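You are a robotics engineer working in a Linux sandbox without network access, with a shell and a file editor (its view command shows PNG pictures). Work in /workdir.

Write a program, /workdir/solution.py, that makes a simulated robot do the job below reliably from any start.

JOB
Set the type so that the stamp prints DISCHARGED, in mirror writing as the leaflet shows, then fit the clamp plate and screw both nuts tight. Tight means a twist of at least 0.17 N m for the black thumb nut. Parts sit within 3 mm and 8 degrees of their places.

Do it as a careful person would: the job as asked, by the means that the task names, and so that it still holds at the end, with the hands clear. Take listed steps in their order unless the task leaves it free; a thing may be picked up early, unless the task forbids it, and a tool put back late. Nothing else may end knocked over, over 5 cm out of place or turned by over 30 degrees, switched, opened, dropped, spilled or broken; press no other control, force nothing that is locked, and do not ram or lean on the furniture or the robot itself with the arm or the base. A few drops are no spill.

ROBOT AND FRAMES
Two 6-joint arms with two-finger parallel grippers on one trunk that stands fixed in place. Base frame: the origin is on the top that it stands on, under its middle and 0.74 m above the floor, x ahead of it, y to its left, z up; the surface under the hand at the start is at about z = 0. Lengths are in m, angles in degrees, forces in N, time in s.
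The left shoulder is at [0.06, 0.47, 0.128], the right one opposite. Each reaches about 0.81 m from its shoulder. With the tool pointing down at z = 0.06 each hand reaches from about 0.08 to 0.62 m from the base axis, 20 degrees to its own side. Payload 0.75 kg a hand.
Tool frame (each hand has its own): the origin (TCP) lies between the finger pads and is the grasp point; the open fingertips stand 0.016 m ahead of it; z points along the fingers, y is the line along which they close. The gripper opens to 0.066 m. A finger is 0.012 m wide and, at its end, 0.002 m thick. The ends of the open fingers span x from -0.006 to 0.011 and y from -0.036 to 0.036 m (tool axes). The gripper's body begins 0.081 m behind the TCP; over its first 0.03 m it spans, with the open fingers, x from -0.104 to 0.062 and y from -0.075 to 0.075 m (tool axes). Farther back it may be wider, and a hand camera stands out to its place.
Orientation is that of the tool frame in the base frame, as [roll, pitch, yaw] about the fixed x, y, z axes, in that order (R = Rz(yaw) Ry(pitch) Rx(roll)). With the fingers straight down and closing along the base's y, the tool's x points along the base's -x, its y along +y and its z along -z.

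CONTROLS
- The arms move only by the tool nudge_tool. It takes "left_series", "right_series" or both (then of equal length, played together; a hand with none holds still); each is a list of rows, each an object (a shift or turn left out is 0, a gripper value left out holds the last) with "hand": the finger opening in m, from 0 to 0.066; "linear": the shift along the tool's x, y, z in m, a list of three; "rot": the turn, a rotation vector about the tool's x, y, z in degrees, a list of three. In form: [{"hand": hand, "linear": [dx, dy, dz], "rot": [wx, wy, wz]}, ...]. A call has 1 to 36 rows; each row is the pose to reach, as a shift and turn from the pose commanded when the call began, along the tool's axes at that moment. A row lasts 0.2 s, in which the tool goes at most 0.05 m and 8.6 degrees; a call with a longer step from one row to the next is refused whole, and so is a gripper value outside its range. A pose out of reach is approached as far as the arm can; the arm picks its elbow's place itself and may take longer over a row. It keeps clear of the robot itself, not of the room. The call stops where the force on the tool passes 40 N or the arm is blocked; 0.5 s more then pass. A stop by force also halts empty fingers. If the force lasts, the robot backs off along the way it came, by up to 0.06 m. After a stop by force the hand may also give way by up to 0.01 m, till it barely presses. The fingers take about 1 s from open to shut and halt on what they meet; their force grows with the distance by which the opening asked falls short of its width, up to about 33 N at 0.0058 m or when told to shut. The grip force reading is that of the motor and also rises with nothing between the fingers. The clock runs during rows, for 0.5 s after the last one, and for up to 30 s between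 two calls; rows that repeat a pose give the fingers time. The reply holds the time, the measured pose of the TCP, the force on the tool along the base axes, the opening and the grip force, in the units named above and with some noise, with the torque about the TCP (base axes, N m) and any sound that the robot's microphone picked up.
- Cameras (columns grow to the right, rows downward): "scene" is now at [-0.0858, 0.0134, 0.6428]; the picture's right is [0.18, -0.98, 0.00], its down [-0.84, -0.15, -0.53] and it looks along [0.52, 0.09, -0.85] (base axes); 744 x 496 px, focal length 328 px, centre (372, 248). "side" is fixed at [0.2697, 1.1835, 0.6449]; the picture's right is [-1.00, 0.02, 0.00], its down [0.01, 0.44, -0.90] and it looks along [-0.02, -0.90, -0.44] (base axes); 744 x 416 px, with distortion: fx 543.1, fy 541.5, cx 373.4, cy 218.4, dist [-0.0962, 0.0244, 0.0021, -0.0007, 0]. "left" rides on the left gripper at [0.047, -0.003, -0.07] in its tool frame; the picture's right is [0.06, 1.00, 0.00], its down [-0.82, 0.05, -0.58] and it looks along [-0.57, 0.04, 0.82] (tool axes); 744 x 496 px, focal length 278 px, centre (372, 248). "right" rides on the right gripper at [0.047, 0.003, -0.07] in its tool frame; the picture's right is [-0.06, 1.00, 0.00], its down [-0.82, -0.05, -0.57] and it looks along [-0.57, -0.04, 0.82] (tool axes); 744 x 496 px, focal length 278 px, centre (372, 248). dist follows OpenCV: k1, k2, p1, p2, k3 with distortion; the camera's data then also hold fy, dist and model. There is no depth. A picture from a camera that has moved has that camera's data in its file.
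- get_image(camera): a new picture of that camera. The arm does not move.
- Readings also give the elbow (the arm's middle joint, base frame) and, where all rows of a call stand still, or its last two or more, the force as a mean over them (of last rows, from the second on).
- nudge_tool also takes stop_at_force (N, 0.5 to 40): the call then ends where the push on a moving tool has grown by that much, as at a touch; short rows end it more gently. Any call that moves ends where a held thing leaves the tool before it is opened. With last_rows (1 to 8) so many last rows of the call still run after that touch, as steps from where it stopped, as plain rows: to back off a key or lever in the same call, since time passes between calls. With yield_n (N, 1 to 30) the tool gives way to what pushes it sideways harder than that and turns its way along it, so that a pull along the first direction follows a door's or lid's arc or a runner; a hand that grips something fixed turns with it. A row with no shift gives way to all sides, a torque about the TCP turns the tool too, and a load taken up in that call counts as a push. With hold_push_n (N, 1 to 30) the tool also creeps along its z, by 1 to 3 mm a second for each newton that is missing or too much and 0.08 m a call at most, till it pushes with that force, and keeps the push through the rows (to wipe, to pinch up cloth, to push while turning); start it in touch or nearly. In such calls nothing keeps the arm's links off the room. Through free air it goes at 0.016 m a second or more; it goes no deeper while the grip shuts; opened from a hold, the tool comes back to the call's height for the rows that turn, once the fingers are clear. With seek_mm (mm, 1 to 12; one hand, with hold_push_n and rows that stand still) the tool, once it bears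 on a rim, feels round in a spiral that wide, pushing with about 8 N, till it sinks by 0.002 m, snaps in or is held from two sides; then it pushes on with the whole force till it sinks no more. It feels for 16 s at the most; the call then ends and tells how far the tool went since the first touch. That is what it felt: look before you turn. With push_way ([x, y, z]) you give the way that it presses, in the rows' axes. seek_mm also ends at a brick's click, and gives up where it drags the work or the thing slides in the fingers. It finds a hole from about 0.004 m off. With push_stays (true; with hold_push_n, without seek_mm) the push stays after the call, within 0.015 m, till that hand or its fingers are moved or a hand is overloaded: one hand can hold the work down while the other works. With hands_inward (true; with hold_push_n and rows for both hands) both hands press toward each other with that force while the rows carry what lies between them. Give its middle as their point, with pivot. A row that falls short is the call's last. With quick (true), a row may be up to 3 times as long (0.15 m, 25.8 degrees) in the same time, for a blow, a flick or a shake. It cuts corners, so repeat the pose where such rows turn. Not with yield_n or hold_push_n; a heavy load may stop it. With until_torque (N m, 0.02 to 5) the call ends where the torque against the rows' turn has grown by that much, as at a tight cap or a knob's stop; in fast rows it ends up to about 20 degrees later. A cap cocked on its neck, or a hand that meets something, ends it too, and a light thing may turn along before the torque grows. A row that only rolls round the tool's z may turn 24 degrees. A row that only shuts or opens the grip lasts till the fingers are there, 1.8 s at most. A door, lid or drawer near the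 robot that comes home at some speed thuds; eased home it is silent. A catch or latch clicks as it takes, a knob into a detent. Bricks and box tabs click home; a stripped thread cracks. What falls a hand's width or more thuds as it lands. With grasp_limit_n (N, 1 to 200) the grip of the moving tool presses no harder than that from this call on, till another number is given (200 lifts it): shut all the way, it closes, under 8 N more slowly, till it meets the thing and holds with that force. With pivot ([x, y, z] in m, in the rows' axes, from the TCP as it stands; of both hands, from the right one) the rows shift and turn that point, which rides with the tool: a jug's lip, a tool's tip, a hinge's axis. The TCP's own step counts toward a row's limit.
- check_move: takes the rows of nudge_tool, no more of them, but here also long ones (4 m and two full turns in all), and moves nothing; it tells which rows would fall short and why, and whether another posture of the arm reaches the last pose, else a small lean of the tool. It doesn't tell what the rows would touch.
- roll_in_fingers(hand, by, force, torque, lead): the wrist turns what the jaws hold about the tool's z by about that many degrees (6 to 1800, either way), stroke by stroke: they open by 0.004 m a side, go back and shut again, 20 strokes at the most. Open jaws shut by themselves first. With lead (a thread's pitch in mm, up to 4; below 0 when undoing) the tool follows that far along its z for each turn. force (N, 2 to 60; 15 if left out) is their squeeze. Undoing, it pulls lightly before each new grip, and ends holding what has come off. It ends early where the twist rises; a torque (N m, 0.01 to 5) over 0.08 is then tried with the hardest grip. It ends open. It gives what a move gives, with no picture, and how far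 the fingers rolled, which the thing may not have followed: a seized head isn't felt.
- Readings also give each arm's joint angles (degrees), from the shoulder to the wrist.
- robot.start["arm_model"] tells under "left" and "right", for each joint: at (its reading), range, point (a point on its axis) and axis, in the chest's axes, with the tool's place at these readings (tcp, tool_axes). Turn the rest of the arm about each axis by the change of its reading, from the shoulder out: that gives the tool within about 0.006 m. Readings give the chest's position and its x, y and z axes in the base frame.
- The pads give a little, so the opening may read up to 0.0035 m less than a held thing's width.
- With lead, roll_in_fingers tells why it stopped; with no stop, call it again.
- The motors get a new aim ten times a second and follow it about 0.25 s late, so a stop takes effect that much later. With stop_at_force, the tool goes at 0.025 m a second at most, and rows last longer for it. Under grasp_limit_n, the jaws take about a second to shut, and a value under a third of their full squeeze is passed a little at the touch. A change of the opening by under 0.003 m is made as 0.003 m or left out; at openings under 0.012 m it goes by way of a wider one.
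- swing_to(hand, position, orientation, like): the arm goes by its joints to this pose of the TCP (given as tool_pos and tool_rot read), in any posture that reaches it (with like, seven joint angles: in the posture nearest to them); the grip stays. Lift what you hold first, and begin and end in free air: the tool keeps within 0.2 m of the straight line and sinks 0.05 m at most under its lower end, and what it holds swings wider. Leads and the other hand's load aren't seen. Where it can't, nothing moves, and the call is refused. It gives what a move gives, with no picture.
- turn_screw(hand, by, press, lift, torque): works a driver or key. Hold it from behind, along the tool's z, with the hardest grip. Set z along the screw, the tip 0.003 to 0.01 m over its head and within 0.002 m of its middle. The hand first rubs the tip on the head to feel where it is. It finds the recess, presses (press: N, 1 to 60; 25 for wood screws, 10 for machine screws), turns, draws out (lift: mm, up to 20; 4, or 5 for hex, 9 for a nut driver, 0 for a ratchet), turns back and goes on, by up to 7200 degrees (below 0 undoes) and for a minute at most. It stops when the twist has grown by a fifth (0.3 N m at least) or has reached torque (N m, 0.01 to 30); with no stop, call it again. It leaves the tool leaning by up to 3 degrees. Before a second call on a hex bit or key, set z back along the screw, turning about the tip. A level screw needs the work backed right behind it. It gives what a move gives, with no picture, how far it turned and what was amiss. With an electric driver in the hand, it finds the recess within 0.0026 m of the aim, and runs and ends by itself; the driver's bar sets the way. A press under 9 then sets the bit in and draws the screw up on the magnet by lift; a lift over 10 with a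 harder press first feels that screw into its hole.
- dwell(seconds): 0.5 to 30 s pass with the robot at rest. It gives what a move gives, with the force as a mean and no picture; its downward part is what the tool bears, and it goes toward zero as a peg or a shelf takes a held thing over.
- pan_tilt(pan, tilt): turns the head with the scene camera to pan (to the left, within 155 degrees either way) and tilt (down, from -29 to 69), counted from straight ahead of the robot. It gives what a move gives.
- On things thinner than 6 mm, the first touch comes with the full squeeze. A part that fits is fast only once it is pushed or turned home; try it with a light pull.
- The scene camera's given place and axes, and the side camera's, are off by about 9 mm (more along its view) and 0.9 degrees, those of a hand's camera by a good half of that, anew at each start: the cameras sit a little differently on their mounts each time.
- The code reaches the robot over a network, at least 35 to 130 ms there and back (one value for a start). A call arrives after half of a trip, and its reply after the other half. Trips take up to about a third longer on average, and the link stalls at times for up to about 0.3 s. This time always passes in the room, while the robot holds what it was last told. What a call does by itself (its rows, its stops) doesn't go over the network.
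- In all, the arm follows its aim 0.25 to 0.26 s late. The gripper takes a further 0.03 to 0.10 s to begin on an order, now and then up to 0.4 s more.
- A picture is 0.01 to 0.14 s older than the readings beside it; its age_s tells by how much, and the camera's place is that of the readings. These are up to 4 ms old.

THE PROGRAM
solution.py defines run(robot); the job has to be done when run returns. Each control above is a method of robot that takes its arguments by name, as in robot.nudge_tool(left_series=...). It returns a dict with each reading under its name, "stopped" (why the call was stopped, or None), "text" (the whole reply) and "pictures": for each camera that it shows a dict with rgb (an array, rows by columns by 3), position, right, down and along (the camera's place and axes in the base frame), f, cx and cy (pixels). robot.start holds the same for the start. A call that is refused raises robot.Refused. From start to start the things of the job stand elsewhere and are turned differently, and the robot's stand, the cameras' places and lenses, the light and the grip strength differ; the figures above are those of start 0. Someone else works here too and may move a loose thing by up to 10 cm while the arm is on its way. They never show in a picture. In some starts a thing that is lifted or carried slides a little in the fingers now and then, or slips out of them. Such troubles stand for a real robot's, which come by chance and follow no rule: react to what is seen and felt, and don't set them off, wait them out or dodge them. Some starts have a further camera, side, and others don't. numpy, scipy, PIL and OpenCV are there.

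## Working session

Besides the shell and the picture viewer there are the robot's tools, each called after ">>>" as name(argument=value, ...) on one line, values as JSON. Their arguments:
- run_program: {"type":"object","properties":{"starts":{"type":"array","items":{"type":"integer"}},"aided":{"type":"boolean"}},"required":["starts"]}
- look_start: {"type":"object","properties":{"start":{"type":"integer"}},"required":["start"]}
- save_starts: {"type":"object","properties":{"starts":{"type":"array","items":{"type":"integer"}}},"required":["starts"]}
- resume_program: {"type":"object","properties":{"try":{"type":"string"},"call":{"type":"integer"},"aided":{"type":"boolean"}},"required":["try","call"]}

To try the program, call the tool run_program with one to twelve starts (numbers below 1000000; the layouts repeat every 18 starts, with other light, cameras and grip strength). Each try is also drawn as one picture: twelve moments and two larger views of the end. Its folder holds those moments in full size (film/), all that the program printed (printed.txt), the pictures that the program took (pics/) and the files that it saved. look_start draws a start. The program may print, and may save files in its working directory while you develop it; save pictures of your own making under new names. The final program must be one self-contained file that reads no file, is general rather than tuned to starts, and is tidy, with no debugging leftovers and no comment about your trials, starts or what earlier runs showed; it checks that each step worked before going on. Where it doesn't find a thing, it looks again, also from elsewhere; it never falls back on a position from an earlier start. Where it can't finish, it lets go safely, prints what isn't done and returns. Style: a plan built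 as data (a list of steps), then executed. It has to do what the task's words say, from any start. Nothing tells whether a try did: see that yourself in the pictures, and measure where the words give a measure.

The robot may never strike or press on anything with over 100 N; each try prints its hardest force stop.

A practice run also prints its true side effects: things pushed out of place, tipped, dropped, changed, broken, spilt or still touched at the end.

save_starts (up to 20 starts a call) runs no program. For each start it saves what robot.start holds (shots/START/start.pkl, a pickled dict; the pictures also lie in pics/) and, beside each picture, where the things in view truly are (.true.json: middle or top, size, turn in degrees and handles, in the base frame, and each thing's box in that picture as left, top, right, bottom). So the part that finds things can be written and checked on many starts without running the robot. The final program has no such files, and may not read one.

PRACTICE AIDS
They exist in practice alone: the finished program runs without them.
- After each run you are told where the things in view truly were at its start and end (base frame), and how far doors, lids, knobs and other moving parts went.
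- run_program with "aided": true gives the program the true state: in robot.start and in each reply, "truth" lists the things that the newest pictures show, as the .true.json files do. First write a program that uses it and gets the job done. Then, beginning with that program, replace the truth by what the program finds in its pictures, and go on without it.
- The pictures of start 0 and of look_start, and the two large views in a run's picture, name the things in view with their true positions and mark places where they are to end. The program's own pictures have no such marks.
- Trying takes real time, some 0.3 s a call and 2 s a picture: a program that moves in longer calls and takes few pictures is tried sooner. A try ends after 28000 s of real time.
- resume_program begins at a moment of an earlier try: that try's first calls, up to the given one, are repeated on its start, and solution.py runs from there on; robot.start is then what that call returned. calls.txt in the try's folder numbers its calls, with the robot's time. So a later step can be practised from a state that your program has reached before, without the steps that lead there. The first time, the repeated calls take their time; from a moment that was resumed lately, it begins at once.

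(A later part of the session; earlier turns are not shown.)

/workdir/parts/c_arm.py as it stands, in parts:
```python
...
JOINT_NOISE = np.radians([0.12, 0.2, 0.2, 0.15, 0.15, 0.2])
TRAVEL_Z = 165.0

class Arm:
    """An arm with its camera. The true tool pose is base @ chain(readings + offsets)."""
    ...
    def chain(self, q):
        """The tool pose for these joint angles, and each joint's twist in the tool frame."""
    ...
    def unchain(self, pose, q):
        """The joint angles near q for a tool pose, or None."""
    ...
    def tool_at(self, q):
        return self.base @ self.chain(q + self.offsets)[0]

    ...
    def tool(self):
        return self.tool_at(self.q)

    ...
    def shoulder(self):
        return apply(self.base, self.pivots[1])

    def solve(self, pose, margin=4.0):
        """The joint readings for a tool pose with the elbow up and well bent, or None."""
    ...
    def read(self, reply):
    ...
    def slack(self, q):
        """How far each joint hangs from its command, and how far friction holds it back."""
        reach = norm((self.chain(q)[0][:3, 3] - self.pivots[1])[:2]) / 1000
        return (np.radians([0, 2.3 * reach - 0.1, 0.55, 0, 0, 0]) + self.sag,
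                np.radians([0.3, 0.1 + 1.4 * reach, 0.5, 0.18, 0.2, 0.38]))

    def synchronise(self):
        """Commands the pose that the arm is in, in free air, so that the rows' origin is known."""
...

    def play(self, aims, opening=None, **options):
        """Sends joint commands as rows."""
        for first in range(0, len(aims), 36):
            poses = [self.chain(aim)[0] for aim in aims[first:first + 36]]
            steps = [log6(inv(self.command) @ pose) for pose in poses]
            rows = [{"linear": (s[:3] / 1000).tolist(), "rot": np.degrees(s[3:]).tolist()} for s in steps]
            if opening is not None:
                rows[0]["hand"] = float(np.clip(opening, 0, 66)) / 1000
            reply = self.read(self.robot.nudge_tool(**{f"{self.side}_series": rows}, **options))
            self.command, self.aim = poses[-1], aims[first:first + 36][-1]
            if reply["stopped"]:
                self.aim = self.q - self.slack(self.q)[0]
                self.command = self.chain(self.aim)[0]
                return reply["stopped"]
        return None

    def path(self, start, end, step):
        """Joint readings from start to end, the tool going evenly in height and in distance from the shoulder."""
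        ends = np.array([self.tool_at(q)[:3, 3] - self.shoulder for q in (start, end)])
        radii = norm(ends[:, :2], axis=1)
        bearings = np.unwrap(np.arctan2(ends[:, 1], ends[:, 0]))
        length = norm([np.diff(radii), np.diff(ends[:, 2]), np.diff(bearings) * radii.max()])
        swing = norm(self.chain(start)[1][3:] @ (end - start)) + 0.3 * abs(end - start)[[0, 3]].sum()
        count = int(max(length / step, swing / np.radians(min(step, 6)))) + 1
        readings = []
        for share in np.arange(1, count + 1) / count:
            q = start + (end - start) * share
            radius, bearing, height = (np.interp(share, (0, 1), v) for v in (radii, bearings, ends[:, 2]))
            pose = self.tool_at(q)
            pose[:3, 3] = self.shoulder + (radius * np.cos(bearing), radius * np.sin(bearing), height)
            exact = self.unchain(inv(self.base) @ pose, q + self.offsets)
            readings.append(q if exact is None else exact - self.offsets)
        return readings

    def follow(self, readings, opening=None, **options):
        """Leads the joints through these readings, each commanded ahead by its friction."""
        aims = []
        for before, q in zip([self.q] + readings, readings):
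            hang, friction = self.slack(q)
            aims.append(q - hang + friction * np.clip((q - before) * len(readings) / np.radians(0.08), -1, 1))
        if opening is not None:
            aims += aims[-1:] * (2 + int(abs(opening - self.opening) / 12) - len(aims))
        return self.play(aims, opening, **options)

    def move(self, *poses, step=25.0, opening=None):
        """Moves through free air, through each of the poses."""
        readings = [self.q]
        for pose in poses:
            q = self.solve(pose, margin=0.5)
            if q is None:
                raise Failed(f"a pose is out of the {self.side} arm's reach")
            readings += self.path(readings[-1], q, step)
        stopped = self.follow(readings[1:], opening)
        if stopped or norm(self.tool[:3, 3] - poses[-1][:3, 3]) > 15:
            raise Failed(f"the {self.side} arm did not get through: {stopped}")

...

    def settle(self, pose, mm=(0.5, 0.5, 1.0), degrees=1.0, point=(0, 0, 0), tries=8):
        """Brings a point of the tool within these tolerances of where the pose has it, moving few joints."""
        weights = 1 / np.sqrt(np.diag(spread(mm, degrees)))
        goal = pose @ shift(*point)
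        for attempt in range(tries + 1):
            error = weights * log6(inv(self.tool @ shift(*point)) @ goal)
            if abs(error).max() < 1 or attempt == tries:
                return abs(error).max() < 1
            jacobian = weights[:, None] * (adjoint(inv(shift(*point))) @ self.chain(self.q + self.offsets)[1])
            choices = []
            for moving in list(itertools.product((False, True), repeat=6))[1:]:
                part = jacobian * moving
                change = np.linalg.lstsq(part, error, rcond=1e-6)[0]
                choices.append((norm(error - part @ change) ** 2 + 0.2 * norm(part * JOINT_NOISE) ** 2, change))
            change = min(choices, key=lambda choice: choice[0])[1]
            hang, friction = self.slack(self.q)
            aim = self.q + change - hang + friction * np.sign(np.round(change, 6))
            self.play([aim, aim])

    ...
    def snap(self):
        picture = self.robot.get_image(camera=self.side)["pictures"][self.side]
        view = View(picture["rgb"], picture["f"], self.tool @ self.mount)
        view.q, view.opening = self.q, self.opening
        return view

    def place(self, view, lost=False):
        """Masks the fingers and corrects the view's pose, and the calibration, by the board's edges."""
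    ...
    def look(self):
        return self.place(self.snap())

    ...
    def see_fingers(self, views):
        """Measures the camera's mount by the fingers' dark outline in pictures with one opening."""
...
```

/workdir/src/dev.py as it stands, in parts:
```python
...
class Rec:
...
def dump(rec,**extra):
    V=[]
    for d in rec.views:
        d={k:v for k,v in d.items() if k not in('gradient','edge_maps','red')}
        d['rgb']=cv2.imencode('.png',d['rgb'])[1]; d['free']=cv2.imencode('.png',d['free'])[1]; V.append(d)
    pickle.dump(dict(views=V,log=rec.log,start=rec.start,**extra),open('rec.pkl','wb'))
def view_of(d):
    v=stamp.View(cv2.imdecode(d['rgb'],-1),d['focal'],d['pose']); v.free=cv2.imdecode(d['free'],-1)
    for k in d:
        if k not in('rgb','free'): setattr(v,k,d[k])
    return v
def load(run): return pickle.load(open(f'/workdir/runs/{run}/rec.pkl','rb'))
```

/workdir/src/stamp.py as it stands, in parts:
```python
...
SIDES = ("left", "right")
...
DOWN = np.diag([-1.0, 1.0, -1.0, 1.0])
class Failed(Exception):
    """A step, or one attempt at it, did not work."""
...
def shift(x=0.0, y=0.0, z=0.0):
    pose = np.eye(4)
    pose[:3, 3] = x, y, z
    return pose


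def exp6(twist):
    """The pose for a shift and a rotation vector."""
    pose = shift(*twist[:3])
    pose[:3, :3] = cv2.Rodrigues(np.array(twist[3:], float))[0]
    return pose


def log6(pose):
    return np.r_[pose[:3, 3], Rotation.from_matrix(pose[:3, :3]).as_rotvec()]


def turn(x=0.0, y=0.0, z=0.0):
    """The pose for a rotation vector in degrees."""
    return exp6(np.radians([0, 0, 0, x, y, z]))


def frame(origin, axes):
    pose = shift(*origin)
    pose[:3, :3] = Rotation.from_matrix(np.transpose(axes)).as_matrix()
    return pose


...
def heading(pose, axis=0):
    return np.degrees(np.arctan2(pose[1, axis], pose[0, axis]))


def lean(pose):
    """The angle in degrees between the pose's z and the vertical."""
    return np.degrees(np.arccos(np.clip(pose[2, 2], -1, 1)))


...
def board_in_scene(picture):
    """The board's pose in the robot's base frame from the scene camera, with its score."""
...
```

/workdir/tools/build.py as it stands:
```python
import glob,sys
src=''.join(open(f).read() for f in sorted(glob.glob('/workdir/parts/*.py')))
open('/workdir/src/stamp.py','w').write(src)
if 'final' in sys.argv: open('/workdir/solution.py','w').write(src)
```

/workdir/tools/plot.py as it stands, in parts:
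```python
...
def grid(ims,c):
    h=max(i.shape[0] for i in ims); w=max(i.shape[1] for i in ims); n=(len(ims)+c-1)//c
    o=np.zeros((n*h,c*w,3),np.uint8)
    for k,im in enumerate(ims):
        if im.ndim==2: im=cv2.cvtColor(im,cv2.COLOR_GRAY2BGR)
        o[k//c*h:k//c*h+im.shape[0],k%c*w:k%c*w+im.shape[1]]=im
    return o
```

View /workdir/v/a.png

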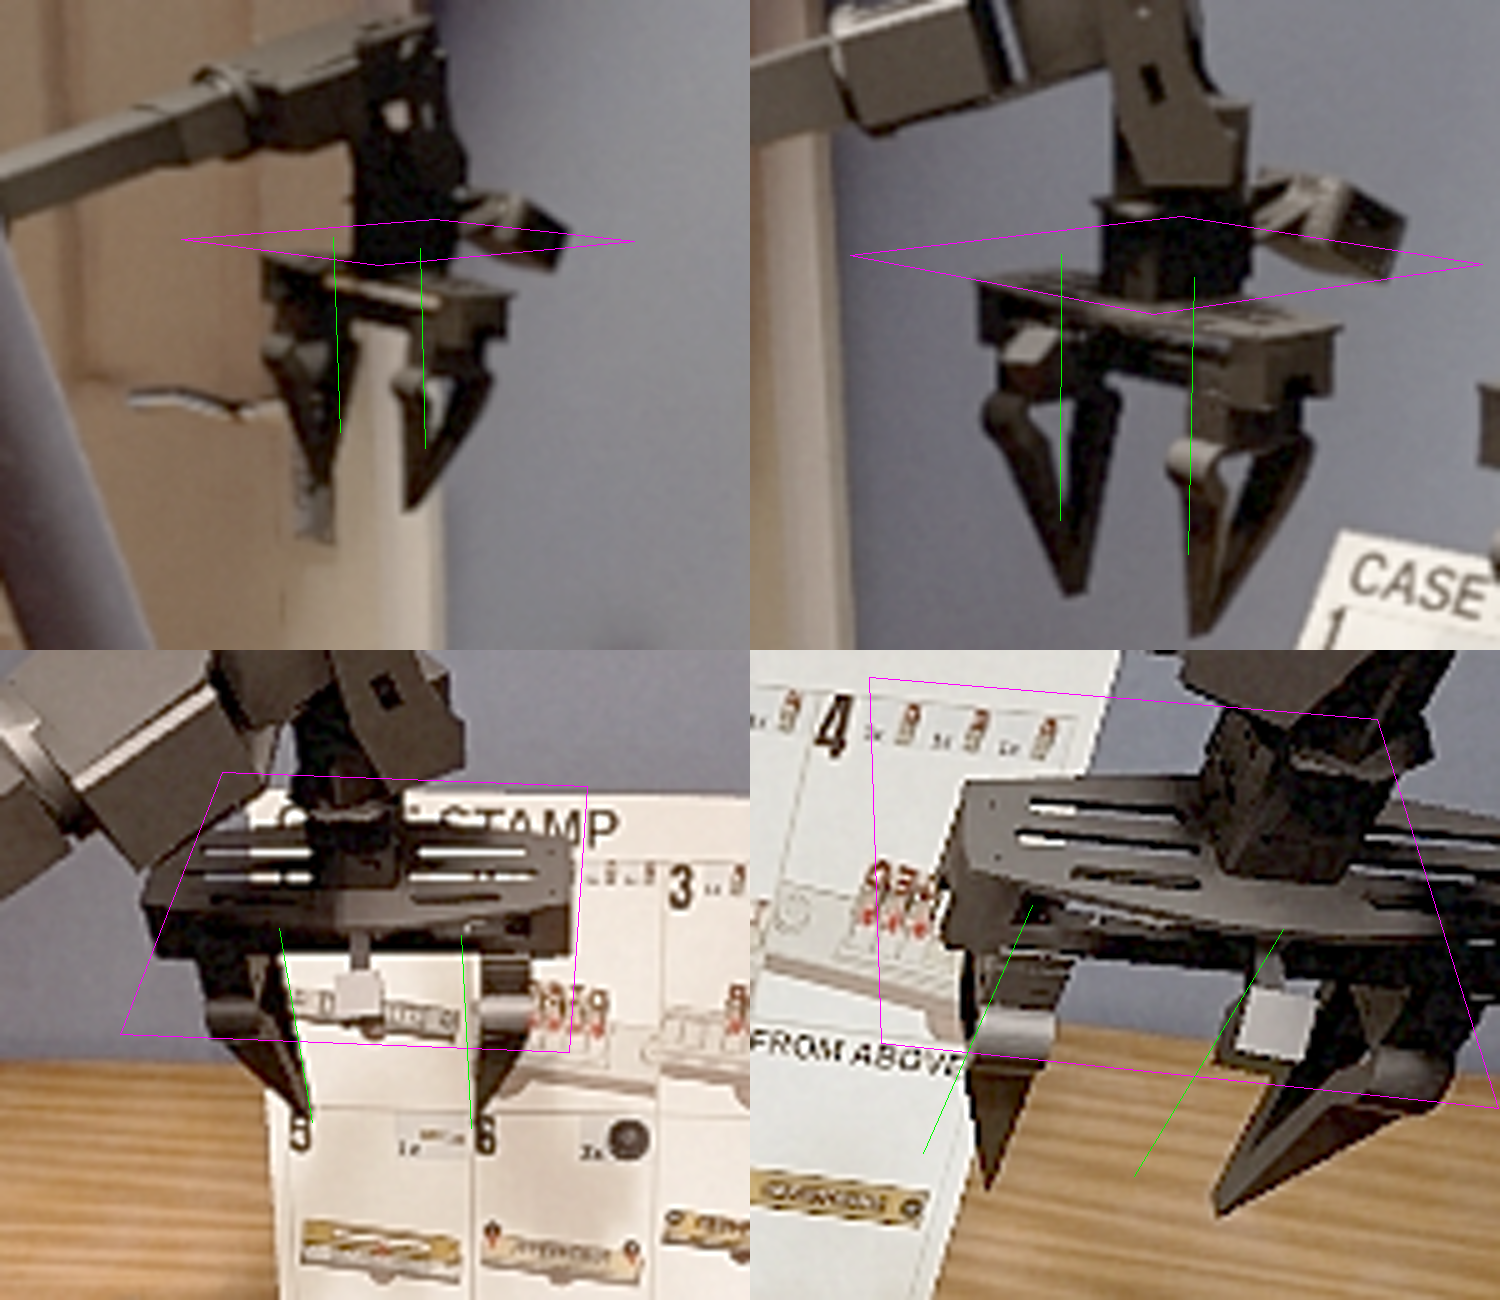

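```bash
cd /workdir
python - <<'E'
s=open('/workdir/parts/c_arm.py').read()
a=s.index("    def path(self"); b=s.index("    def follow(self")
s=s[:a]+'''    def path(self, start, end, step):
        """Joint readings from start to end, the tool going evenly in height and in distance from the shoulder."""
        first, last = self.tool_at(start), self.tool_at(end)
        ends = np.array([first[:3, 3], last[:3, 3]]) - self.shoulder
        radii = norm(ends[:, :2], axis=1)
        bearings = np.unwrap(np.arctan2(ends[:, 1], ends[:, 0]))
        length = norm([np.diff(radii), np.diff(ends[:, 2]), np.diff(bearings) * radii.max()])
        rotation = log6(inv(first) @ last) * (0, 0, 0, 1, 1, 1)
        direct = norm(rotation) < 1.4 and abs(end - start)[5] < 2.6
        swing = norm(rotation) if direct else abs(end - start)[[0, 3, 5]].sum()
        count = int(max(length / step, swing / np.radians(min(step, 6)))) + 1
        readings = [start]
        for share in np.arange(1, count + 1) / count:
            q = start + (end - start) * share
            radius, bearing, height = (np.interp(share, (0, 1), v) for v in (radii, bearings, ends[:, 2]))
            pose = first @ exp6(rotation * share) if direct else self.tool_at(q)
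            pose[:3, 3] = self.shoulder + (radius * np.cos(bearing), radius * np.sin(bearing), height)
            exact = self.unchain(inv(self.base) @ pose, readings[-1] + self.offsets)
            readings.append(q if exact is None else exact - self.offsets)
        return readings[1:]

'''+s[b:]
a=s.index("    def move(self"); b=s.index("    def settle(self")
s=s[:a]+'''    def route(self, poses, step):
        readings = [self.q]
        for pose in poses:
            q = self.solve(pose, margin=0.5)
            if q is None:
                raise Failed(f"a pose is out of the {self.side} arm's reach")
            readings += self.path(readings[-1], q, step)
        return readings[1:]

    def move(self, *poses, step=25.0, opening=None):
        """Moves through free air, through each of the poses."""
        stopped = self.follow(self.route(poses, step), opening)
        if stopped or norm(self.tool[:3, 3] - poses[-1][:3, 3]) > 15:
            raise Failed(f"the {self.side} arm did not get through: {stopped}")

    def over(self, pose):
        """A reachable pose above this one, high enough to pass over everything, with the tool hanging straighter."""
        tilt = np.cross(pose[:3, 2], (0, 0, -1))
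        straighten = tilt / (norm(tilt) + 1e-9) * np.radians(180 - lean(pose))
        for share, roll in itertools.product((1, 0.7, 0.35, 0) if lean(pose) < 155 else (0, 1), (0, 12, -12, 30, -30)):
            above = shift(*pose[:2, 3], max(pose[2, 3], TRAVEL_Z)) @ exp6(np.r_[0, 0, 0, straighten * share])
            above = above @ shift(*-pose[:3, 3]) @ pose @ turn(z=roll)
            if self.solve(above, margin=1) is not None:
                return above
        return None

    def vias(self, pose):
        """The poses by which the tool gets to this one."""
        here = self.tool
        if norm(log6(inv(here) @ pose) * (1, 1, 1, 100, 100, 100)) < 30:
            return [pose]
        overs = [self.over(end) for end in (here, pose)]
        return [above for above in overs if above is not None] + [pose]

    def travel(self, pose, opening=None):
        self.move(*self.vias(pose), opening=opening)

    def allows(self, *poses):
        """Whether the robot would go there by way of these poses without coming too near itself."""
        readings = self.route(self.vias(poses[0]) + list(poses[1:]), 40)
        rows = self.rows(readings[::-1 - len(readings) // 30][::-1])
        return "every row is in reach" in self.robot.check_move(**{f"{self.side}_series": rows})["text"]

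'''+s[b:]
a=s.index("    def play(self"); b=s.index("    def path(self")
s=s[:a]+'''    def rows(self, aims):
        steps = [log6(inv(self.command) @ self.chain(aim)[0]) for aim in aims]
        return [{"linear": (step[:3] / 1000).tolist(), "rot": np.degrees(step[3:]).tolist()} for step in steps]

    def play(self, aims, opening=None, **options):
        """Sends joint commands as rows. Gives why the robot stopped, or None."""
        for first in range(0, len(aims), 36):
            rows = self.rows(aims[first:first + 36])
            if opening is not None:
                rows[0]["hand"] = float(np.clip(opening, 0, 66)) / 1000
            stopped = self.read(self.robot.nudge_tool(**{f"{self.side}_series": rows}, **options))["stopped"]
            self.aim = self.q - self.slack(self.q)[0] if stopped else aims[first:first + 36][-1]
            self.command = self.chain(self.aim)[0]
            if stopped:
                return stopped
        return None

'''+s[b:]
s=s.replace("TRAVEL_Z = 165.0","TRAVEL_Z = 150.0")
open('/workdir/parts/c_arm.py','w').write(s)
s=open('/workdir/parts/a_geometry.py').read()
s=s.replace('''def frame(origin''','''def hanging(x, y, z, yaw=0.0, pitch=0.0):
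    """A tool pose with the fingers down. At yaw 0 the camera is on the robot's side, at -90 on its left."""
    return shift(x, y, z) @ turn(z=yaw) @ DOWN @ turn(y=pitch)


def frame(origin''')
open('/workdir/parts/a_geometry.py','w').write(s)
E
python tools/build.py
cat > solution.py <<'E'
import sys; sys.path.insert(0,'/workdir/src')
from stamp import *
import dev
def run(robot):
    rob=dev.Rec(robot); extra={}
    try: go(rob,extra)
    finally: dev.dump(rob,**extra)
def go(rob,extra):
    A={h:Arm(rob,h) for h in SIDES}; S=dict(left=1,right=-1)
    for h,a in A.items(): a.synchronise(); a.move(hanging(300,470*S[h],280)); a.park=a.q
    r=rob.get_image(camera='scene'); B,sc=board_in_scene(r['pictures']['scene']); th=r['truth']; extra['scene']=dict(pic=r['pictures']['scene'],truth=th)
    H=np.array([t for t in th if t['name']=='stamp holder'][0]['centre'])*[1e3,1e3,0]; extra['H']=H
    for h,a in A.items():
        s=S[h]; a.base=a.base_prior=inv(shift(*B[:2,3])@turn(z=heading(B))); V=[]
        for p in (hanging(20,220*s,200),hanging(0,120*s,210,-45*s,10),hanging(0,200*s,220,-100*s)): a.travel(p); V.append(a.snap())
        ok=a.see_fingers(V)
        for v in V: a.place(v,lost=True)
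        rob.tag='strip'; skip=[]
        for y in (-30,30,100,170,240,310,380):
            for x in range(10,200,20):
                p=hanging(x,y*s,150,-90*s)
                if norm((p[:3,3]-a.shoulder)[:2])>210: break
            if a.solve(p) is None: skip.append(y); continue
            a.travel(p); V.append(a.look())
        rob.tag=''
        print(h,ok,round(min(v.score for v in V),2),skip)
        a.travel(a.tool_at(a.park))
E
```

```text
(no output)
```

>>> run_program(starts=[1], aided=true)

```text
start 1: the program crashed; ended at 9 s after 5 calls; force stops 0; side effects: none; picture: runs/011_start1/film.png
truly, at the start (base frame, m): letter d slug middle [0.337, -0.27, 0.025], turned 136.0 degrees; letter i slug middle [0.209, 0.335, 0.01], turned -7.0 degrees; letter s slug middle [0.337, -0.323, 0.025], turned -105.0 degrees; letter c slug middle [0.141, 0.343, 0.006], turned -130.0 degrees; letter h slug middle [0.226, 0.122, 0.025], turned -45.0 degrees; letter a slug middle [0.423, -0.285, 0.006], turned 170.0 degrees; letter r slug middle [0.335, 0.229, 0.025], turned 125.0 degrees; letter g slug middle [0.187, -0.006, 0.025], turned 87.0 degrees; letter e slug middle [0.335, 0.303, 0.025], turned -85.0 degrees; letter d slug middle [0.354, -0.35, 0.025], turned 98.0 degrees; brass clamp plate middle [0.345, -0.025, 0.021], turned -90.0 degrees; black thumb nut middle [0.347, 0.118, 0.016], turned -168.0 degrees; black thumb nut middle [0.287, -0.12, 0.016], turned 48.0 degrees; stamp holder middle [0.235, -0.025, 0.053], turned -90.0 degrees; letter n slug middle [0.28, -0.205, 0.025], turned -90.0 degrees; stamp leaflet middle [0.495, -0.025, 0.133], turned -90.0 degrees
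truly, at the end (base frame, m): letter d slug middle [0.337, -0.27, 0.025], turned 136.0 degrees; letter i slug middle [0.209, 0.335, 0.01], turned -7.0 degrees; letter s slug middle [0.337, -0.323, 0.025], turned -105.0 degrees; letter c slug middle [0.141, 0.343, 0.006], turned -130.0 degrees; letter h slug middle [0.226, 0.122, 0.025], turned -45.0 degrees; letter a slug middle [0.423, -0.285, 0.006], turned 170.0 degrees; letter r slug middle [0.335, 0.229, 0.025], turned 125.0 degrees; letter g slug middle [0.187, -0.006, 0.025], turned 87.0 degrees; letter e slug middle [0.335, 0.303, 0.025], turned -85.0 degrees; letter d slug middle [0.354, -0.35, 0.025], turned 98.0 degrees; brass clamp plate middle [0.345, -0.025, 0.021], turned -90.0 degrees; black thumb nut middle [0.347, 0.118, 0.016], turned -168.0 degrees; black thumb nut middle [0.287, -0.12, 0.016], turned 48.0 degrees; letter n slug middle [0.28, -0.205, 0.025], turned -90.0 degrees; letter t slug middle [0.18, 0.155, 0.025], turned -90.0 degrees
Traceback (most recent call last):
  File "solution.py", line 6, in run
    try: go(rob,extra)
         ~~^^^^^^^^^^^
  File "solution.py", line 12, in go
    H=np.array([t for t in th if t['name']=='stamp holder'][0]['centre'])*[1e3,1e3,0]; extra['H']=H
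               ~~~~~~~~~~~~~~~~~~~~~~~~~~~~~~~~~~~~~~~~~~~~^^^
IndexError: list index out of range
```

```bash
cd /workdir; python - <<'E'
s=open('/workdir/solution.py').read()
s=s.replace("H=np.array([t for t in th if t['name']=='stamp holder'][0]['centre'])*[1e3,1e3,0]","H=np.r_[np.round((B[:2,3]-[35,25])/50)*50+[35,25],0]")
open('/workdir/solution.py','w').write(s)
E
```

```text
(no output)
```

>>> run_program(starts=[1,4,8,10,11,13,16], aided=true)

```text
start 1: the program ran to its end; ended at 80 s after 45 calls; force stops 0; side effects: none; picture: runs/012_start1/film.png
truly, at the start (base frame, m): letter d slug middle [0.337, -0.27, 0.025], turned 136.0 degrees; letter i slug middle [0.209, 0.335, 0.01], turned -7.0 degrees; letter s slug middle [0.337, -0.323, 0.025], turned -105.0 degrees; letter c slug middle [0.141, 0.343, 0.006], turned -130.0 degrees; letter h slug middle [0.226, 0.122, 0.025], turned -45.0 degrees; letter a slug middle [0.423, -0.285, 0.006], turned 170.0 degrees; letter r slug middle [0.335, 0.229, 0.025], turned 125.0 degrees; letter g slug middle [0.187, -0.006, 0.025], turned 87.0 degrees; letter e slug middle [0.335, 0.303, 0.025], turned -85.0 degrees; letter d slug middle [0.354, -0.35, 0.025], turned 98.0 degrees; brass clamp plate middle [0.345, -0.025, 0.021], turned -90.0 degrees; black thumb nut middle [0.347, 0.118, 0.016], turned -168.0 degrees; black thumb nut middle [0.287, -0.12, 0.016], turned 48.0 degrees; stamp holder middle [0.235, -0.025, 0.053], turned -90.0 degrees; letter n slug middle [0.28, -0.205, 0.025], turned -90.0 degrees; stamp leaflet middle [0.495, -0.025, 0.133], turned -90.0 degrees
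truly, at the end (base frame, m): letter d slug middle [0.337, -0.27, 0.025], turned 136.0 degrees; letter i slug middle [0.209, 0.335, 0.01], turned -7.0 degrees; letter s slug middle [0.337, -0.323, 0.025], turned -105.0 degrees; letter c slug middle [0.141, 0.343, 0.006], turned -130.0 degrees; letter h slug middle [0.226, 0.122, 0.025], turned -45.0 degrees; letter a slug middle [0.423, -0.285, 0.006], turned 170.0 degrees; letter r slug middle [0.335, 0.229, 0.025], turned 125.0 degrees; letter g slug middle [0.187, -0.006, 0.025], turned 87.0 degrees; letter e slug middle [0.335, 0.303, 0.025], turned -85.0 degrees; letter d slug middle [0.354, -0.35, 0.025], turned 98.0 degrees; brass clamp plate middle [0.345, -0.025, 0.021], turned -90.0 degrees; black thumb nut middle [0.347, 0.118, 0.016], turned -168.0 degrees; black thumb nut middle [0.287, -0.12, 0.016], turned 48.0 degrees; letter n slug middle [0.28, -0.205, 0.025], turned -90.0 degrees; letter t slug middle [0.18, 0.155, 0.025], turned -90.0 degrees
left True 0.62 [-30]
right True 0.69 []

start 4: the program crashed; ended at 52 s after 28 calls; force stops 0; side effects: none; picture: runs/012_start4/film.png
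truly, at the start (base frame, m): letter d slug middle [0.432, -0.203, 0.025], turned -160.0 degrees; letter i slug middle [0.459, 0.329, 0.025], turned 18.0 degrees; letter s slug middle [0.436, -0.29, 0.01], turned -173.0 degrees; letter c slug middle [0.251, 0.403, 0.025], turned 135.0 degrees; letter h slug middle [0.449, 0.209, 0.025], turned 116.0 degrees; letter a slug middle [0.408, -0.148, 0.025], turned -80.0 degrees; letter r slug middle [0.524, 0.349, 0.006], turned -84.0 degrees; letter g slug middle [0.42, -0.074, 0.025], turned 52.0 degrees; letter e slug middle [0.337, 0.347, 0.025], turned 147.0 degrees; letter d slug middle [0.198, -0.288, 0.006], turned 96.0 degrees; brass clamp plate middle [0.445, 0.075, 0.021], turned -90.0 degrees; black thumb nut middle [0.39, -0.003, 0.016], turned -96.0 degrees; black thumb nut middle [0.337, -0.108, 0.016], turned -112.0 degrees; stamp holder middle [0.335, 0.075, 0.053], turned -90.0 degrees; letter t slug middle [0.28, 0.255, 0.025], turned -90.0 degrees; letter n slug middle [0.38, -0.105, 0.025], turned -90.0 degrees
truly, at the end (base frame, m): letter d slug middle [0.432, -0.203, 0.025], turned -160.0 degrees; letter i slug middle [0.459, 0.329, 0.025], turned 18.0 degrees; letter s slug middle [0.436, -0.29, 0.01], turned -173.0 degrees; letter c slug middle [0.251, 0.403, 0.025], turned 135.0 degrees; letter h slug middle [0.449, 0.209, 0.025], turned 116.0 degrees; letter a slug middle [0.408, -0.148, 0.025], turned -80.0 degrees; letter r slug middle [0.524, 0.349, 0.006], turned -84.0 degrees; letter g slug middle [0.42, -0.074, 0.025], turned 52.0 degrees; letter e slug middle [0.337, 0.347, 0.025], turned 147.0 degrees; letter d slug middle [0.198, -0.288, 0.006], turned 96.0 degrees; brass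 clamp plate middle [0.445, 0.075, 0.021], turned -90.0 degrees; black thumb nut middle [0.39, -0.003, 0.016], turned -96.0 degrees; black thumb nut middle [0.337, -0.108, 0.016], turned -112.0 degrees; letter n slug middle [0.38, -0.105, 0.025], turned -90.0 degrees; stamp holder middle [0.335, 0.075, 0.053], turned -90.0 degrees; stamp board middle [0.355, 0.075, 0.032], turned -90.0 degrees
left True 0.65 []
Traceback (most recent call last):
  File "solution.py", line 6, in run
    try: go(rob,extra)
         ~~^^^^^^^^^^^
  File "solution.py", line 15, in go
    for p in (hanging(20,220*s,200),hanging(0,120*s,210,-45*s,10),hanging(0,200*s,220,-100*s)): a.travel(p); V.append(a.snap())
                                                                                                ~~~~~~~~^^^
  File "/workdir/src/stamp.py", line 541, in travel
    self.move(*self.vias(pose), opening=opening)
    ~~~~~~~~~^^^^^^^^^^^^^^^^^^^^^^^^^^^^^^^^^^^
  File "/workdir/src/stamp.py", line 517, in move
    stopped = self.follow(self.route(poses, step), opening)
                          ~~~~~~~~~~^^^^^^^^^^^^^
  File "/workdir/src/stamp.py", line 511, in route
    raise Failed(f"a pose is out of the {self.side} arm's reach")
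stamp.Failed: a pose is out of the right arm's reach

start 8: the program ran to its end; ended at 79 s after 45 calls; force stops 0; side effects: none; picture: runs/012_start8/film.png
truly, at the start (base frame, m): letter d slug middle [0.406, -0.253, 0.01], turned 163.0 degrees; letter i slug middle [0.244, 0.325, 0.006], turned -59.0 degrees; letter s slug middle [0.322, -0.278, 0.025], turned -165.0 degrees; letter c slug middle [0.177, 0.296, 0.016], turned -104.0 degrees; letter h slug middle [0.261, 0.125, 0.025], turned -104.0 degrees; letter a slug middle [0.353, -0.293, 0.025], turned 24.0 degrees; letter r slug middle [0.34, 0.229, 0.025], turned 34.0 degrees; letter g slug middle [0.336, -0.16, 0.025], turned -124.0 degrees; letter e slug middle [0.249, 0.201, 0.025], turned -34.0 degrees; letter d slug middle [0.229, -0.272, 0.025], turned -91.0 degrees; brass clamp plate middle [0.345, -0.025, 0.021], turned -90.0 degrees; black thumb nut middle [0.159, 0.09, 0.016], turned -117.0 degrees; black thumb nut middle [0.297, -0.023, 0.016], turned -153.0 degrees; stamp holder middle [0.235, -0.025, 0.053], turned -90.0 degrees; letter t slug middle [0.18, 0.155, 0.025], turned -90.0 degrees; letter n slug middle [0.28, -0.205, 0.025], turned -90.0 degrees
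truly, at the end (base frame, m): letter d slug middle [0.406, -0.253, 0.01], turned 163.0 degrees; letter i slug middle [0.244, 0.325, 0.006], turned -59.0 degrees; letter s slug middle [0.322, -0.278, 0.025], turned -165.0 degrees; letter c slug middle [0.177, 0.296, 0.016], turned -104.0 degrees; letter h slug middle [0.261, 0.125, 0.025], turned -104.0 degrees; letter a slug middle [0.353, -0.293, 0.025], turned 24.0 degrees; letter r slug middle [0.34, 0.229, 0.025], turned 34.0 degrees; letter g slug middle [0.336, -0.16, 0.025], turned -124.0 degrees; letter e slug middle [0.249, 0.201, 0.025], turned -34.0 degrees; letter d slug middle [0.229, -0.272, 0.025], turned -91.0 degrees; brass clamp plate middle [0.345, -0.025, 0.021], turned -90.0 degrees; black thumb nut middle [0.159, 0.09, 0.016], turned -117.0 degrees; black thumb nut middle [0.297, -0.023, 0.016], turned -153.0 degrees; letter n slug middle [0.28, -0.205, 0.025], turned -90.0 degrees; letter t slug middle [0.18, 0.155, 0.025], turned -90.0 degrees
left True 0.67 [-30]
right True 0.71 []

start 10: the program ran to its end; ended at 81 s after 47 calls; force stops 0; side effects: none; picture: runs/012_start10/film.png
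truly, at the start (base frame, m): letter d slug middle [0.313, -0.232, 0.025], turned -56.0 degrees; letter i slug middle [0.268, 0.249, 0.025], turned 0.0 degrees; letter s slug middle [0.248, -0.291, 0.025], turned 111.0 degrees; letter c slug middle [0.185, 0.284, 0.025], turned -58.0 degrees; letter h slug middle [0.123, 0.058, 0.025], turned -78.0 degrees; letter a slug middle [0.32, -0.339, 0.006], turned -128.0 degrees; letter r slug middle [0.165, 0.247, 0.025], turned -116.0 degrees; letter g slug middle [0.135, -0.087, 0.025], turned 26.0 degrees; letter e slug middle [0.298, 0.333, 0.025], turned 9.0 degrees; letter d slug middle [0.336, -0.272, 0.025], turned -4.0 degrees; brass clamp plate middle [0.295, 0.025, 0.021], turned -90.0 degrees; black thumb nut middle [0.238, 0.087, 0.016], turned -167.0 degrees; black thumb nut middle [0.274, -0.138, 0.016], turned -124.0 degrees; stamp leaflet middle [0.447, 0.009, 0.133], turned -90.0 degrees; letter n slug middle [0.23, -0.155, 0.025], turned -90.0 degrees; stamp holder middle [0.185, 0.025, 0.053], turned -90.0 degrees
truly, at the end (base frame, m): letter d slug middle [0.313, -0.232, 0.025], turned -56.0 degrees; letter i slug middle [0.268, 0.249, 0.025], turned 0.0 degrees; letter s slug middle [0.248, -0.291, 0.025], turned 111.0 degrees; letter c slug middle [0.185, 0.284, 0.025], turned -58.0 degrees; letter h slug middle [0.123, 0.058, 0.025], turned -78.0 degrees; letter a slug middle [0.32, -0.339, 0.006], turned -128.0 degrees; letter r slug middle [0.165, 0.247, 0.025], turned -116.0 degrees; letter g slug middle [0.135, -0.087, 0.025], turned 26.0 degrees; letter e slug middle [0.298, 0.333, 0.025], turned 9.0 degrees; letter d slug middle [0.336, -0.272, 0.025], turned -4.0 degrees; brass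 clamp plate middle [0.295, 0.025, 0.021], turned -90.0 degrees; black thumb nut middle [0.238, 0.087, 0.016], turned -167.0 degrees; black thumb nut middle [0.274, -0.138, 0.016], turned -124.0 degrees; letter t slug middle [0.13, 0.205, 0.025], turned -90.0 degrees; letter n slug middle [0.23, -0.155, 0.025], turned -90.0 degrees; seal press leaflet middle [0.419, -0.859, 0.398], turned -90.0 degrees
left True 0.59 []
right True 0.67 []

start 11: the program ran to its end; ended at 80 s after 47 calls; force stops 0; side effects: none; picture: runs/012_start11/film.png
truly, at the start (base frame, m): letter d slug middle [0.281, -0.38, 0.006], turned -107.0 degrees; letter i slug middle [0.278, 0.262, 0.025], turned -151.0 degrees; letter s slug middle [0.162, -0.269, 0.025], turned 59.0 degrees; letter c slug middle [0.183, 0.221, 0.025], turned -153.0 degrees; letter h slug middle [0.168, 0.153, 0.025], turned -112.0 degrees; letter a slug middle [0.285, -0.297, 0.025], turned 107.0 degrees; letter r slug middle [0.123, 0.295, 0.025], turned -54.0 degrees; letter g slug middle [0.139, -0.138, 0.025], turned 169.0 degrees; letter e slug middle [0.174, 0.322, 0.006], turned 142.0 degrees; letter d slug middle [0.189, -0.341, 0.025], turned -167.0 degrees; brass clamp plate middle [0.295, -0.025, 0.021], turned -90.0 degrees; black thumb nut middle [0.26, 0.186, 0.016], turned 115.0 degrees; black thumb nut middle [0.11, -0.094, 0.016], turned 174.0 degrees; letter n slug middle [0.23, -0.205, 0.025], turned -90.0 degrees; stamp leaflet middle [0.445, -0.025, 0.133], turned -90.0 degrees; stamp holder middle [0.185, -0.025, 0.053], turned -90.0 degrees
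truly, at the end (base frame, m): letter d slug middle [0.281, -0.38, 0.006], turned -107.0 degrees; letter i slug middle [0.278, 0.262, 0.025], turned -151.0 degrees; letter s slug middle [0.162, -0.269, 0.025], turned 59.0 degrees; letter c slug middle [0.183, 0.221, 0.025], turned -153.0 degrees; letter h slug middle [0.168, 0.153, 0.025], turned -112.0 degrees; letter a slug middle [0.285, -0.297, 0.025], turned 107.0 degrees; letter r slug middle [0.123, 0.295, 0.025], turned -54.0 degrees; letter g slug middle [0.139, -0.138, 0.025], turned 169.0 degrees; letter e slug middle [0.174, 0.322, 0.006], turned 142.0 degrees; letter d slug middle [0.189, -0.341, 0.025], turned -167.0 degrees; brass clamp plate middle [0.295, -0.025, 0.021], turned -90.0 degrees; black thumb nut middle [0.26, 0.186, 0.016], turned 115.0 degrees; black thumb nut middle [0.11, -0.094, 0.016], turned 174.0 degrees; letter n slug middle [0.23, -0.205, 0.025], turned -90.0 degrees; letter t slug middle [0.13, 0.155, 0.025], turned -90.0 degrees
left True 0.67 []
right True 0.66 []

start 13: the program ran to its end; ended at 84 s after 47 calls; force stops 0; side effects: none; picture: runs/012_start13/film.png
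truly, at the start (base frame, m): letter d slug middle [0.301, -0.207, 0.025], turned -147.0 degrees; letter i slug middle [0.23, 0.344, 0.025], turned -74.0 degrees; letter s slug middle [0.264, -0.331, 0.006], turned 131.0 degrees; letter c slug middle [0.273, 0.333, 0.025], turned 29.0 degrees; letter h slug middle [0.258, 0.223, 0.025], turned -70.0 degrees; letter a slug middle [0.326, -0.242, 0.025], turned -106.0 degrees; letter r slug middle [0.367, 0.324, 0.006], turned -150.0 degrees; letter g slug middle [0.11, -0.177, 0.025], turned 170.0 degrees; letter e slug middle [0.127, 0.351, 0.025], turned -178.0 degrees; letter d slug middle [0.156, -0.295, 0.025], turned 96.0 degrees; brass clamp plate middle [0.295, 0.025, 0.021], turned -90.0 degrees; black thumb nut middle [0.111, 0.031, 0.016], turned 101.0 degrees; black thumb nut middle [0.247, -0.051, 0.016], turned 21.0 degrees; stamp leaflet middle [0.445, 0.025, 0.133], turned -90.0 degrees; stamp holder middle [0.185, 0.025, 0.053], turned -90.0 degrees; letter n slug middle [0.23, -0.155, 0.025], turned -90.0 degrees
truly, at the end (base frame, m): letter d slug middle [0.301, -0.207, 0.025], turned -147.0 degrees; letter i slug middle [0.23, 0.344, 0.025], turned -74.0 degrees; letter s slug middle [0.264, -0.331, 0.006], turned 131.0 degrees; letter c slug middle [0.273, 0.333, 0.025], turned 29.0 degrees; letter h slug middle [0.258, 0.223, 0.025], turned -70.0 degrees; letter a slug middle [0.326, -0.242, 0.025], turned -106.0 degrees; letter r slug middle [0.367, 0.324, 0.006], turned -150.0 degrees; letter g slug middle [0.11, -0.177, 0.025], turned 170.0 degrees; letter e slug middle [0.127, 0.351, 0.025], turned -178.0 degrees; letter d slug middle [0.156, -0.295, 0.025], turned 96.0 degrees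; brass clamp plate middle [0.295, 0.025, 0.021], turned -90.0 degrees; black thumb nut middle [0.111, 0.031, 0.016], turned 101.0 degrees; black thumb nut middle [0.247, -0.051, 0.016], turned 21.0 degrees; letter t slug middle [0.13, 0.205, 0.025], turned -90.0 degrees; letter n slug middle [0.23, -0.155, 0.025], turned -90.0 degrees
left True 0.64 []
right True 0.7 []

start 16: the program ran to its end; ended at 80 s after 45 calls; force stops 0; side effects: none; picture: runs/012_start16/film.png
truly, at the start (base frame, m): letter d slug middle [0.323, -0.202, 0.025], turned 52.0 degrees; letter i slug middle [0.149, 0.354, 0.025], turned 133.0 degrees; letter s slug middle [0.264, -0.276, 0.025], turned -159.0 degrees; letter c slug middle [0.261, 0.38, 0.006], turned -59.0 degrees; letter h slug middle [0.194, 0.211, 0.025], turned 149.0 degrees; letter a slug middle [0.205, -0.275, 0.025], turned -135.0 degrees; letter r slug middle [0.135, 0.291, 0.025], turned 39.0 degrees; letter g slug middle [0.219, 0.166, 0.025], turned -76.0 degrees; letter e slug middle [0.089, 0.317, 0.025], turned -61.0 degrees; letter d slug middle [0.109, -0.25, 0.025], turned -3.0 degrees; brass clamp plate middle [0.295, 0.025, 0.021], turned -90.0 degrees; black thumb nut middle [0.126, 0.141, 0.016], turned -118.0 degrees; black thumb nut middle [0.179, -0.121, 0.016], turned 101.0 degrees; stamp leaflet middle [0.445, 0.025, 0.133], turned -90.0 degrees; letter n slug middle [0.23, -0.155, 0.025], turned -90.0 degrees; stamp holder middle [0.185, 0.025, 0.053], turned -90.0 degrees
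truly, at the end (base frame, m): letter d slug middle [0.323, -0.202, 0.025], turned 52.0 degrees; letter i slug middle [0.149, 0.354, 0.025], turned 133.0 degrees; letter s slug middle [0.264, -0.276, 0.025], turned -159.0 degrees; letter c slug middle [0.261, 0.38, 0.006], turned -59.0 degrees; letter h slug middle [0.194, 0.211, 0.025], turned 149.0 degrees; letter a slug middle [0.205, -0.275, 0.025], turned -135.0 degrees; letter r slug middle [0.135, 0.291, 0.025], turned 39.0 degrees; letter g slug middle [0.219, 0.166, 0.025], turned -76.0 degrees; letter e slug middle [0.089, 0.317, 0.025], turned -61.0 degrees; letter d slug middle [0.109, -0.25, 0.025], turned -3.0 degrees; brass clamp plate middle [0.295, 0.025, 0.021], turned -90.0 degrees; black thumb nut middle [0.126, 0.141, 0.016], turned -118.0 degrees; black thumb nut middle [0.179, -0.121, 0.016], turned 101.0 degrees; letter t slug middle [0.13, 0.205, 0.025], turned -90.0 degrees; letter n slug middle [0.23, -0.155, 0.025], turned -90.0 degrees
left True 0.68 []
right True 0.68 [-30]
```

```bash
ls /workdir/runs
```

```text
002_start0
003_start0
003_start5
004_start0
005_start0
005_start10
005_start11
005_start4
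006_start10
007_start0
007_start11
007_start4
008_start3
009_start3
010_start3
011_start1
012_start1
012_start10
012_start11
012_start13
012_start16
012_start4
012_start8
```

```bash
cd /workdir
cat > /tmp/t.py <<'E'
import sys; sys.path[:0]=['tools','src']
from dev import *; from stamp import *; from plot import grid
ims=[]
for run,ks in (('012_start8',(7,17)),('012_start10',(8,18)),('012_start1',(8,17))):
    R=load(run)
    for k in ks:
        v=view_of(R['views'][k]); r,g,b=np.moveaxis(cv2.GaussianBlur(v.rgb.astype(np.float32),(0,0),.6),2,0)
        red=(r-g-abs(g-b))/(r+20)
        ims+=[v.rgb[:260,:,::-1],(np.clip(red/.6,0,1)*255*v.free).astype(np.uint8)[:260]]
cv2.imwrite('v/a.png',grid(ims,2))
E
python /tmp/t.py
```

```text
(no output)
```

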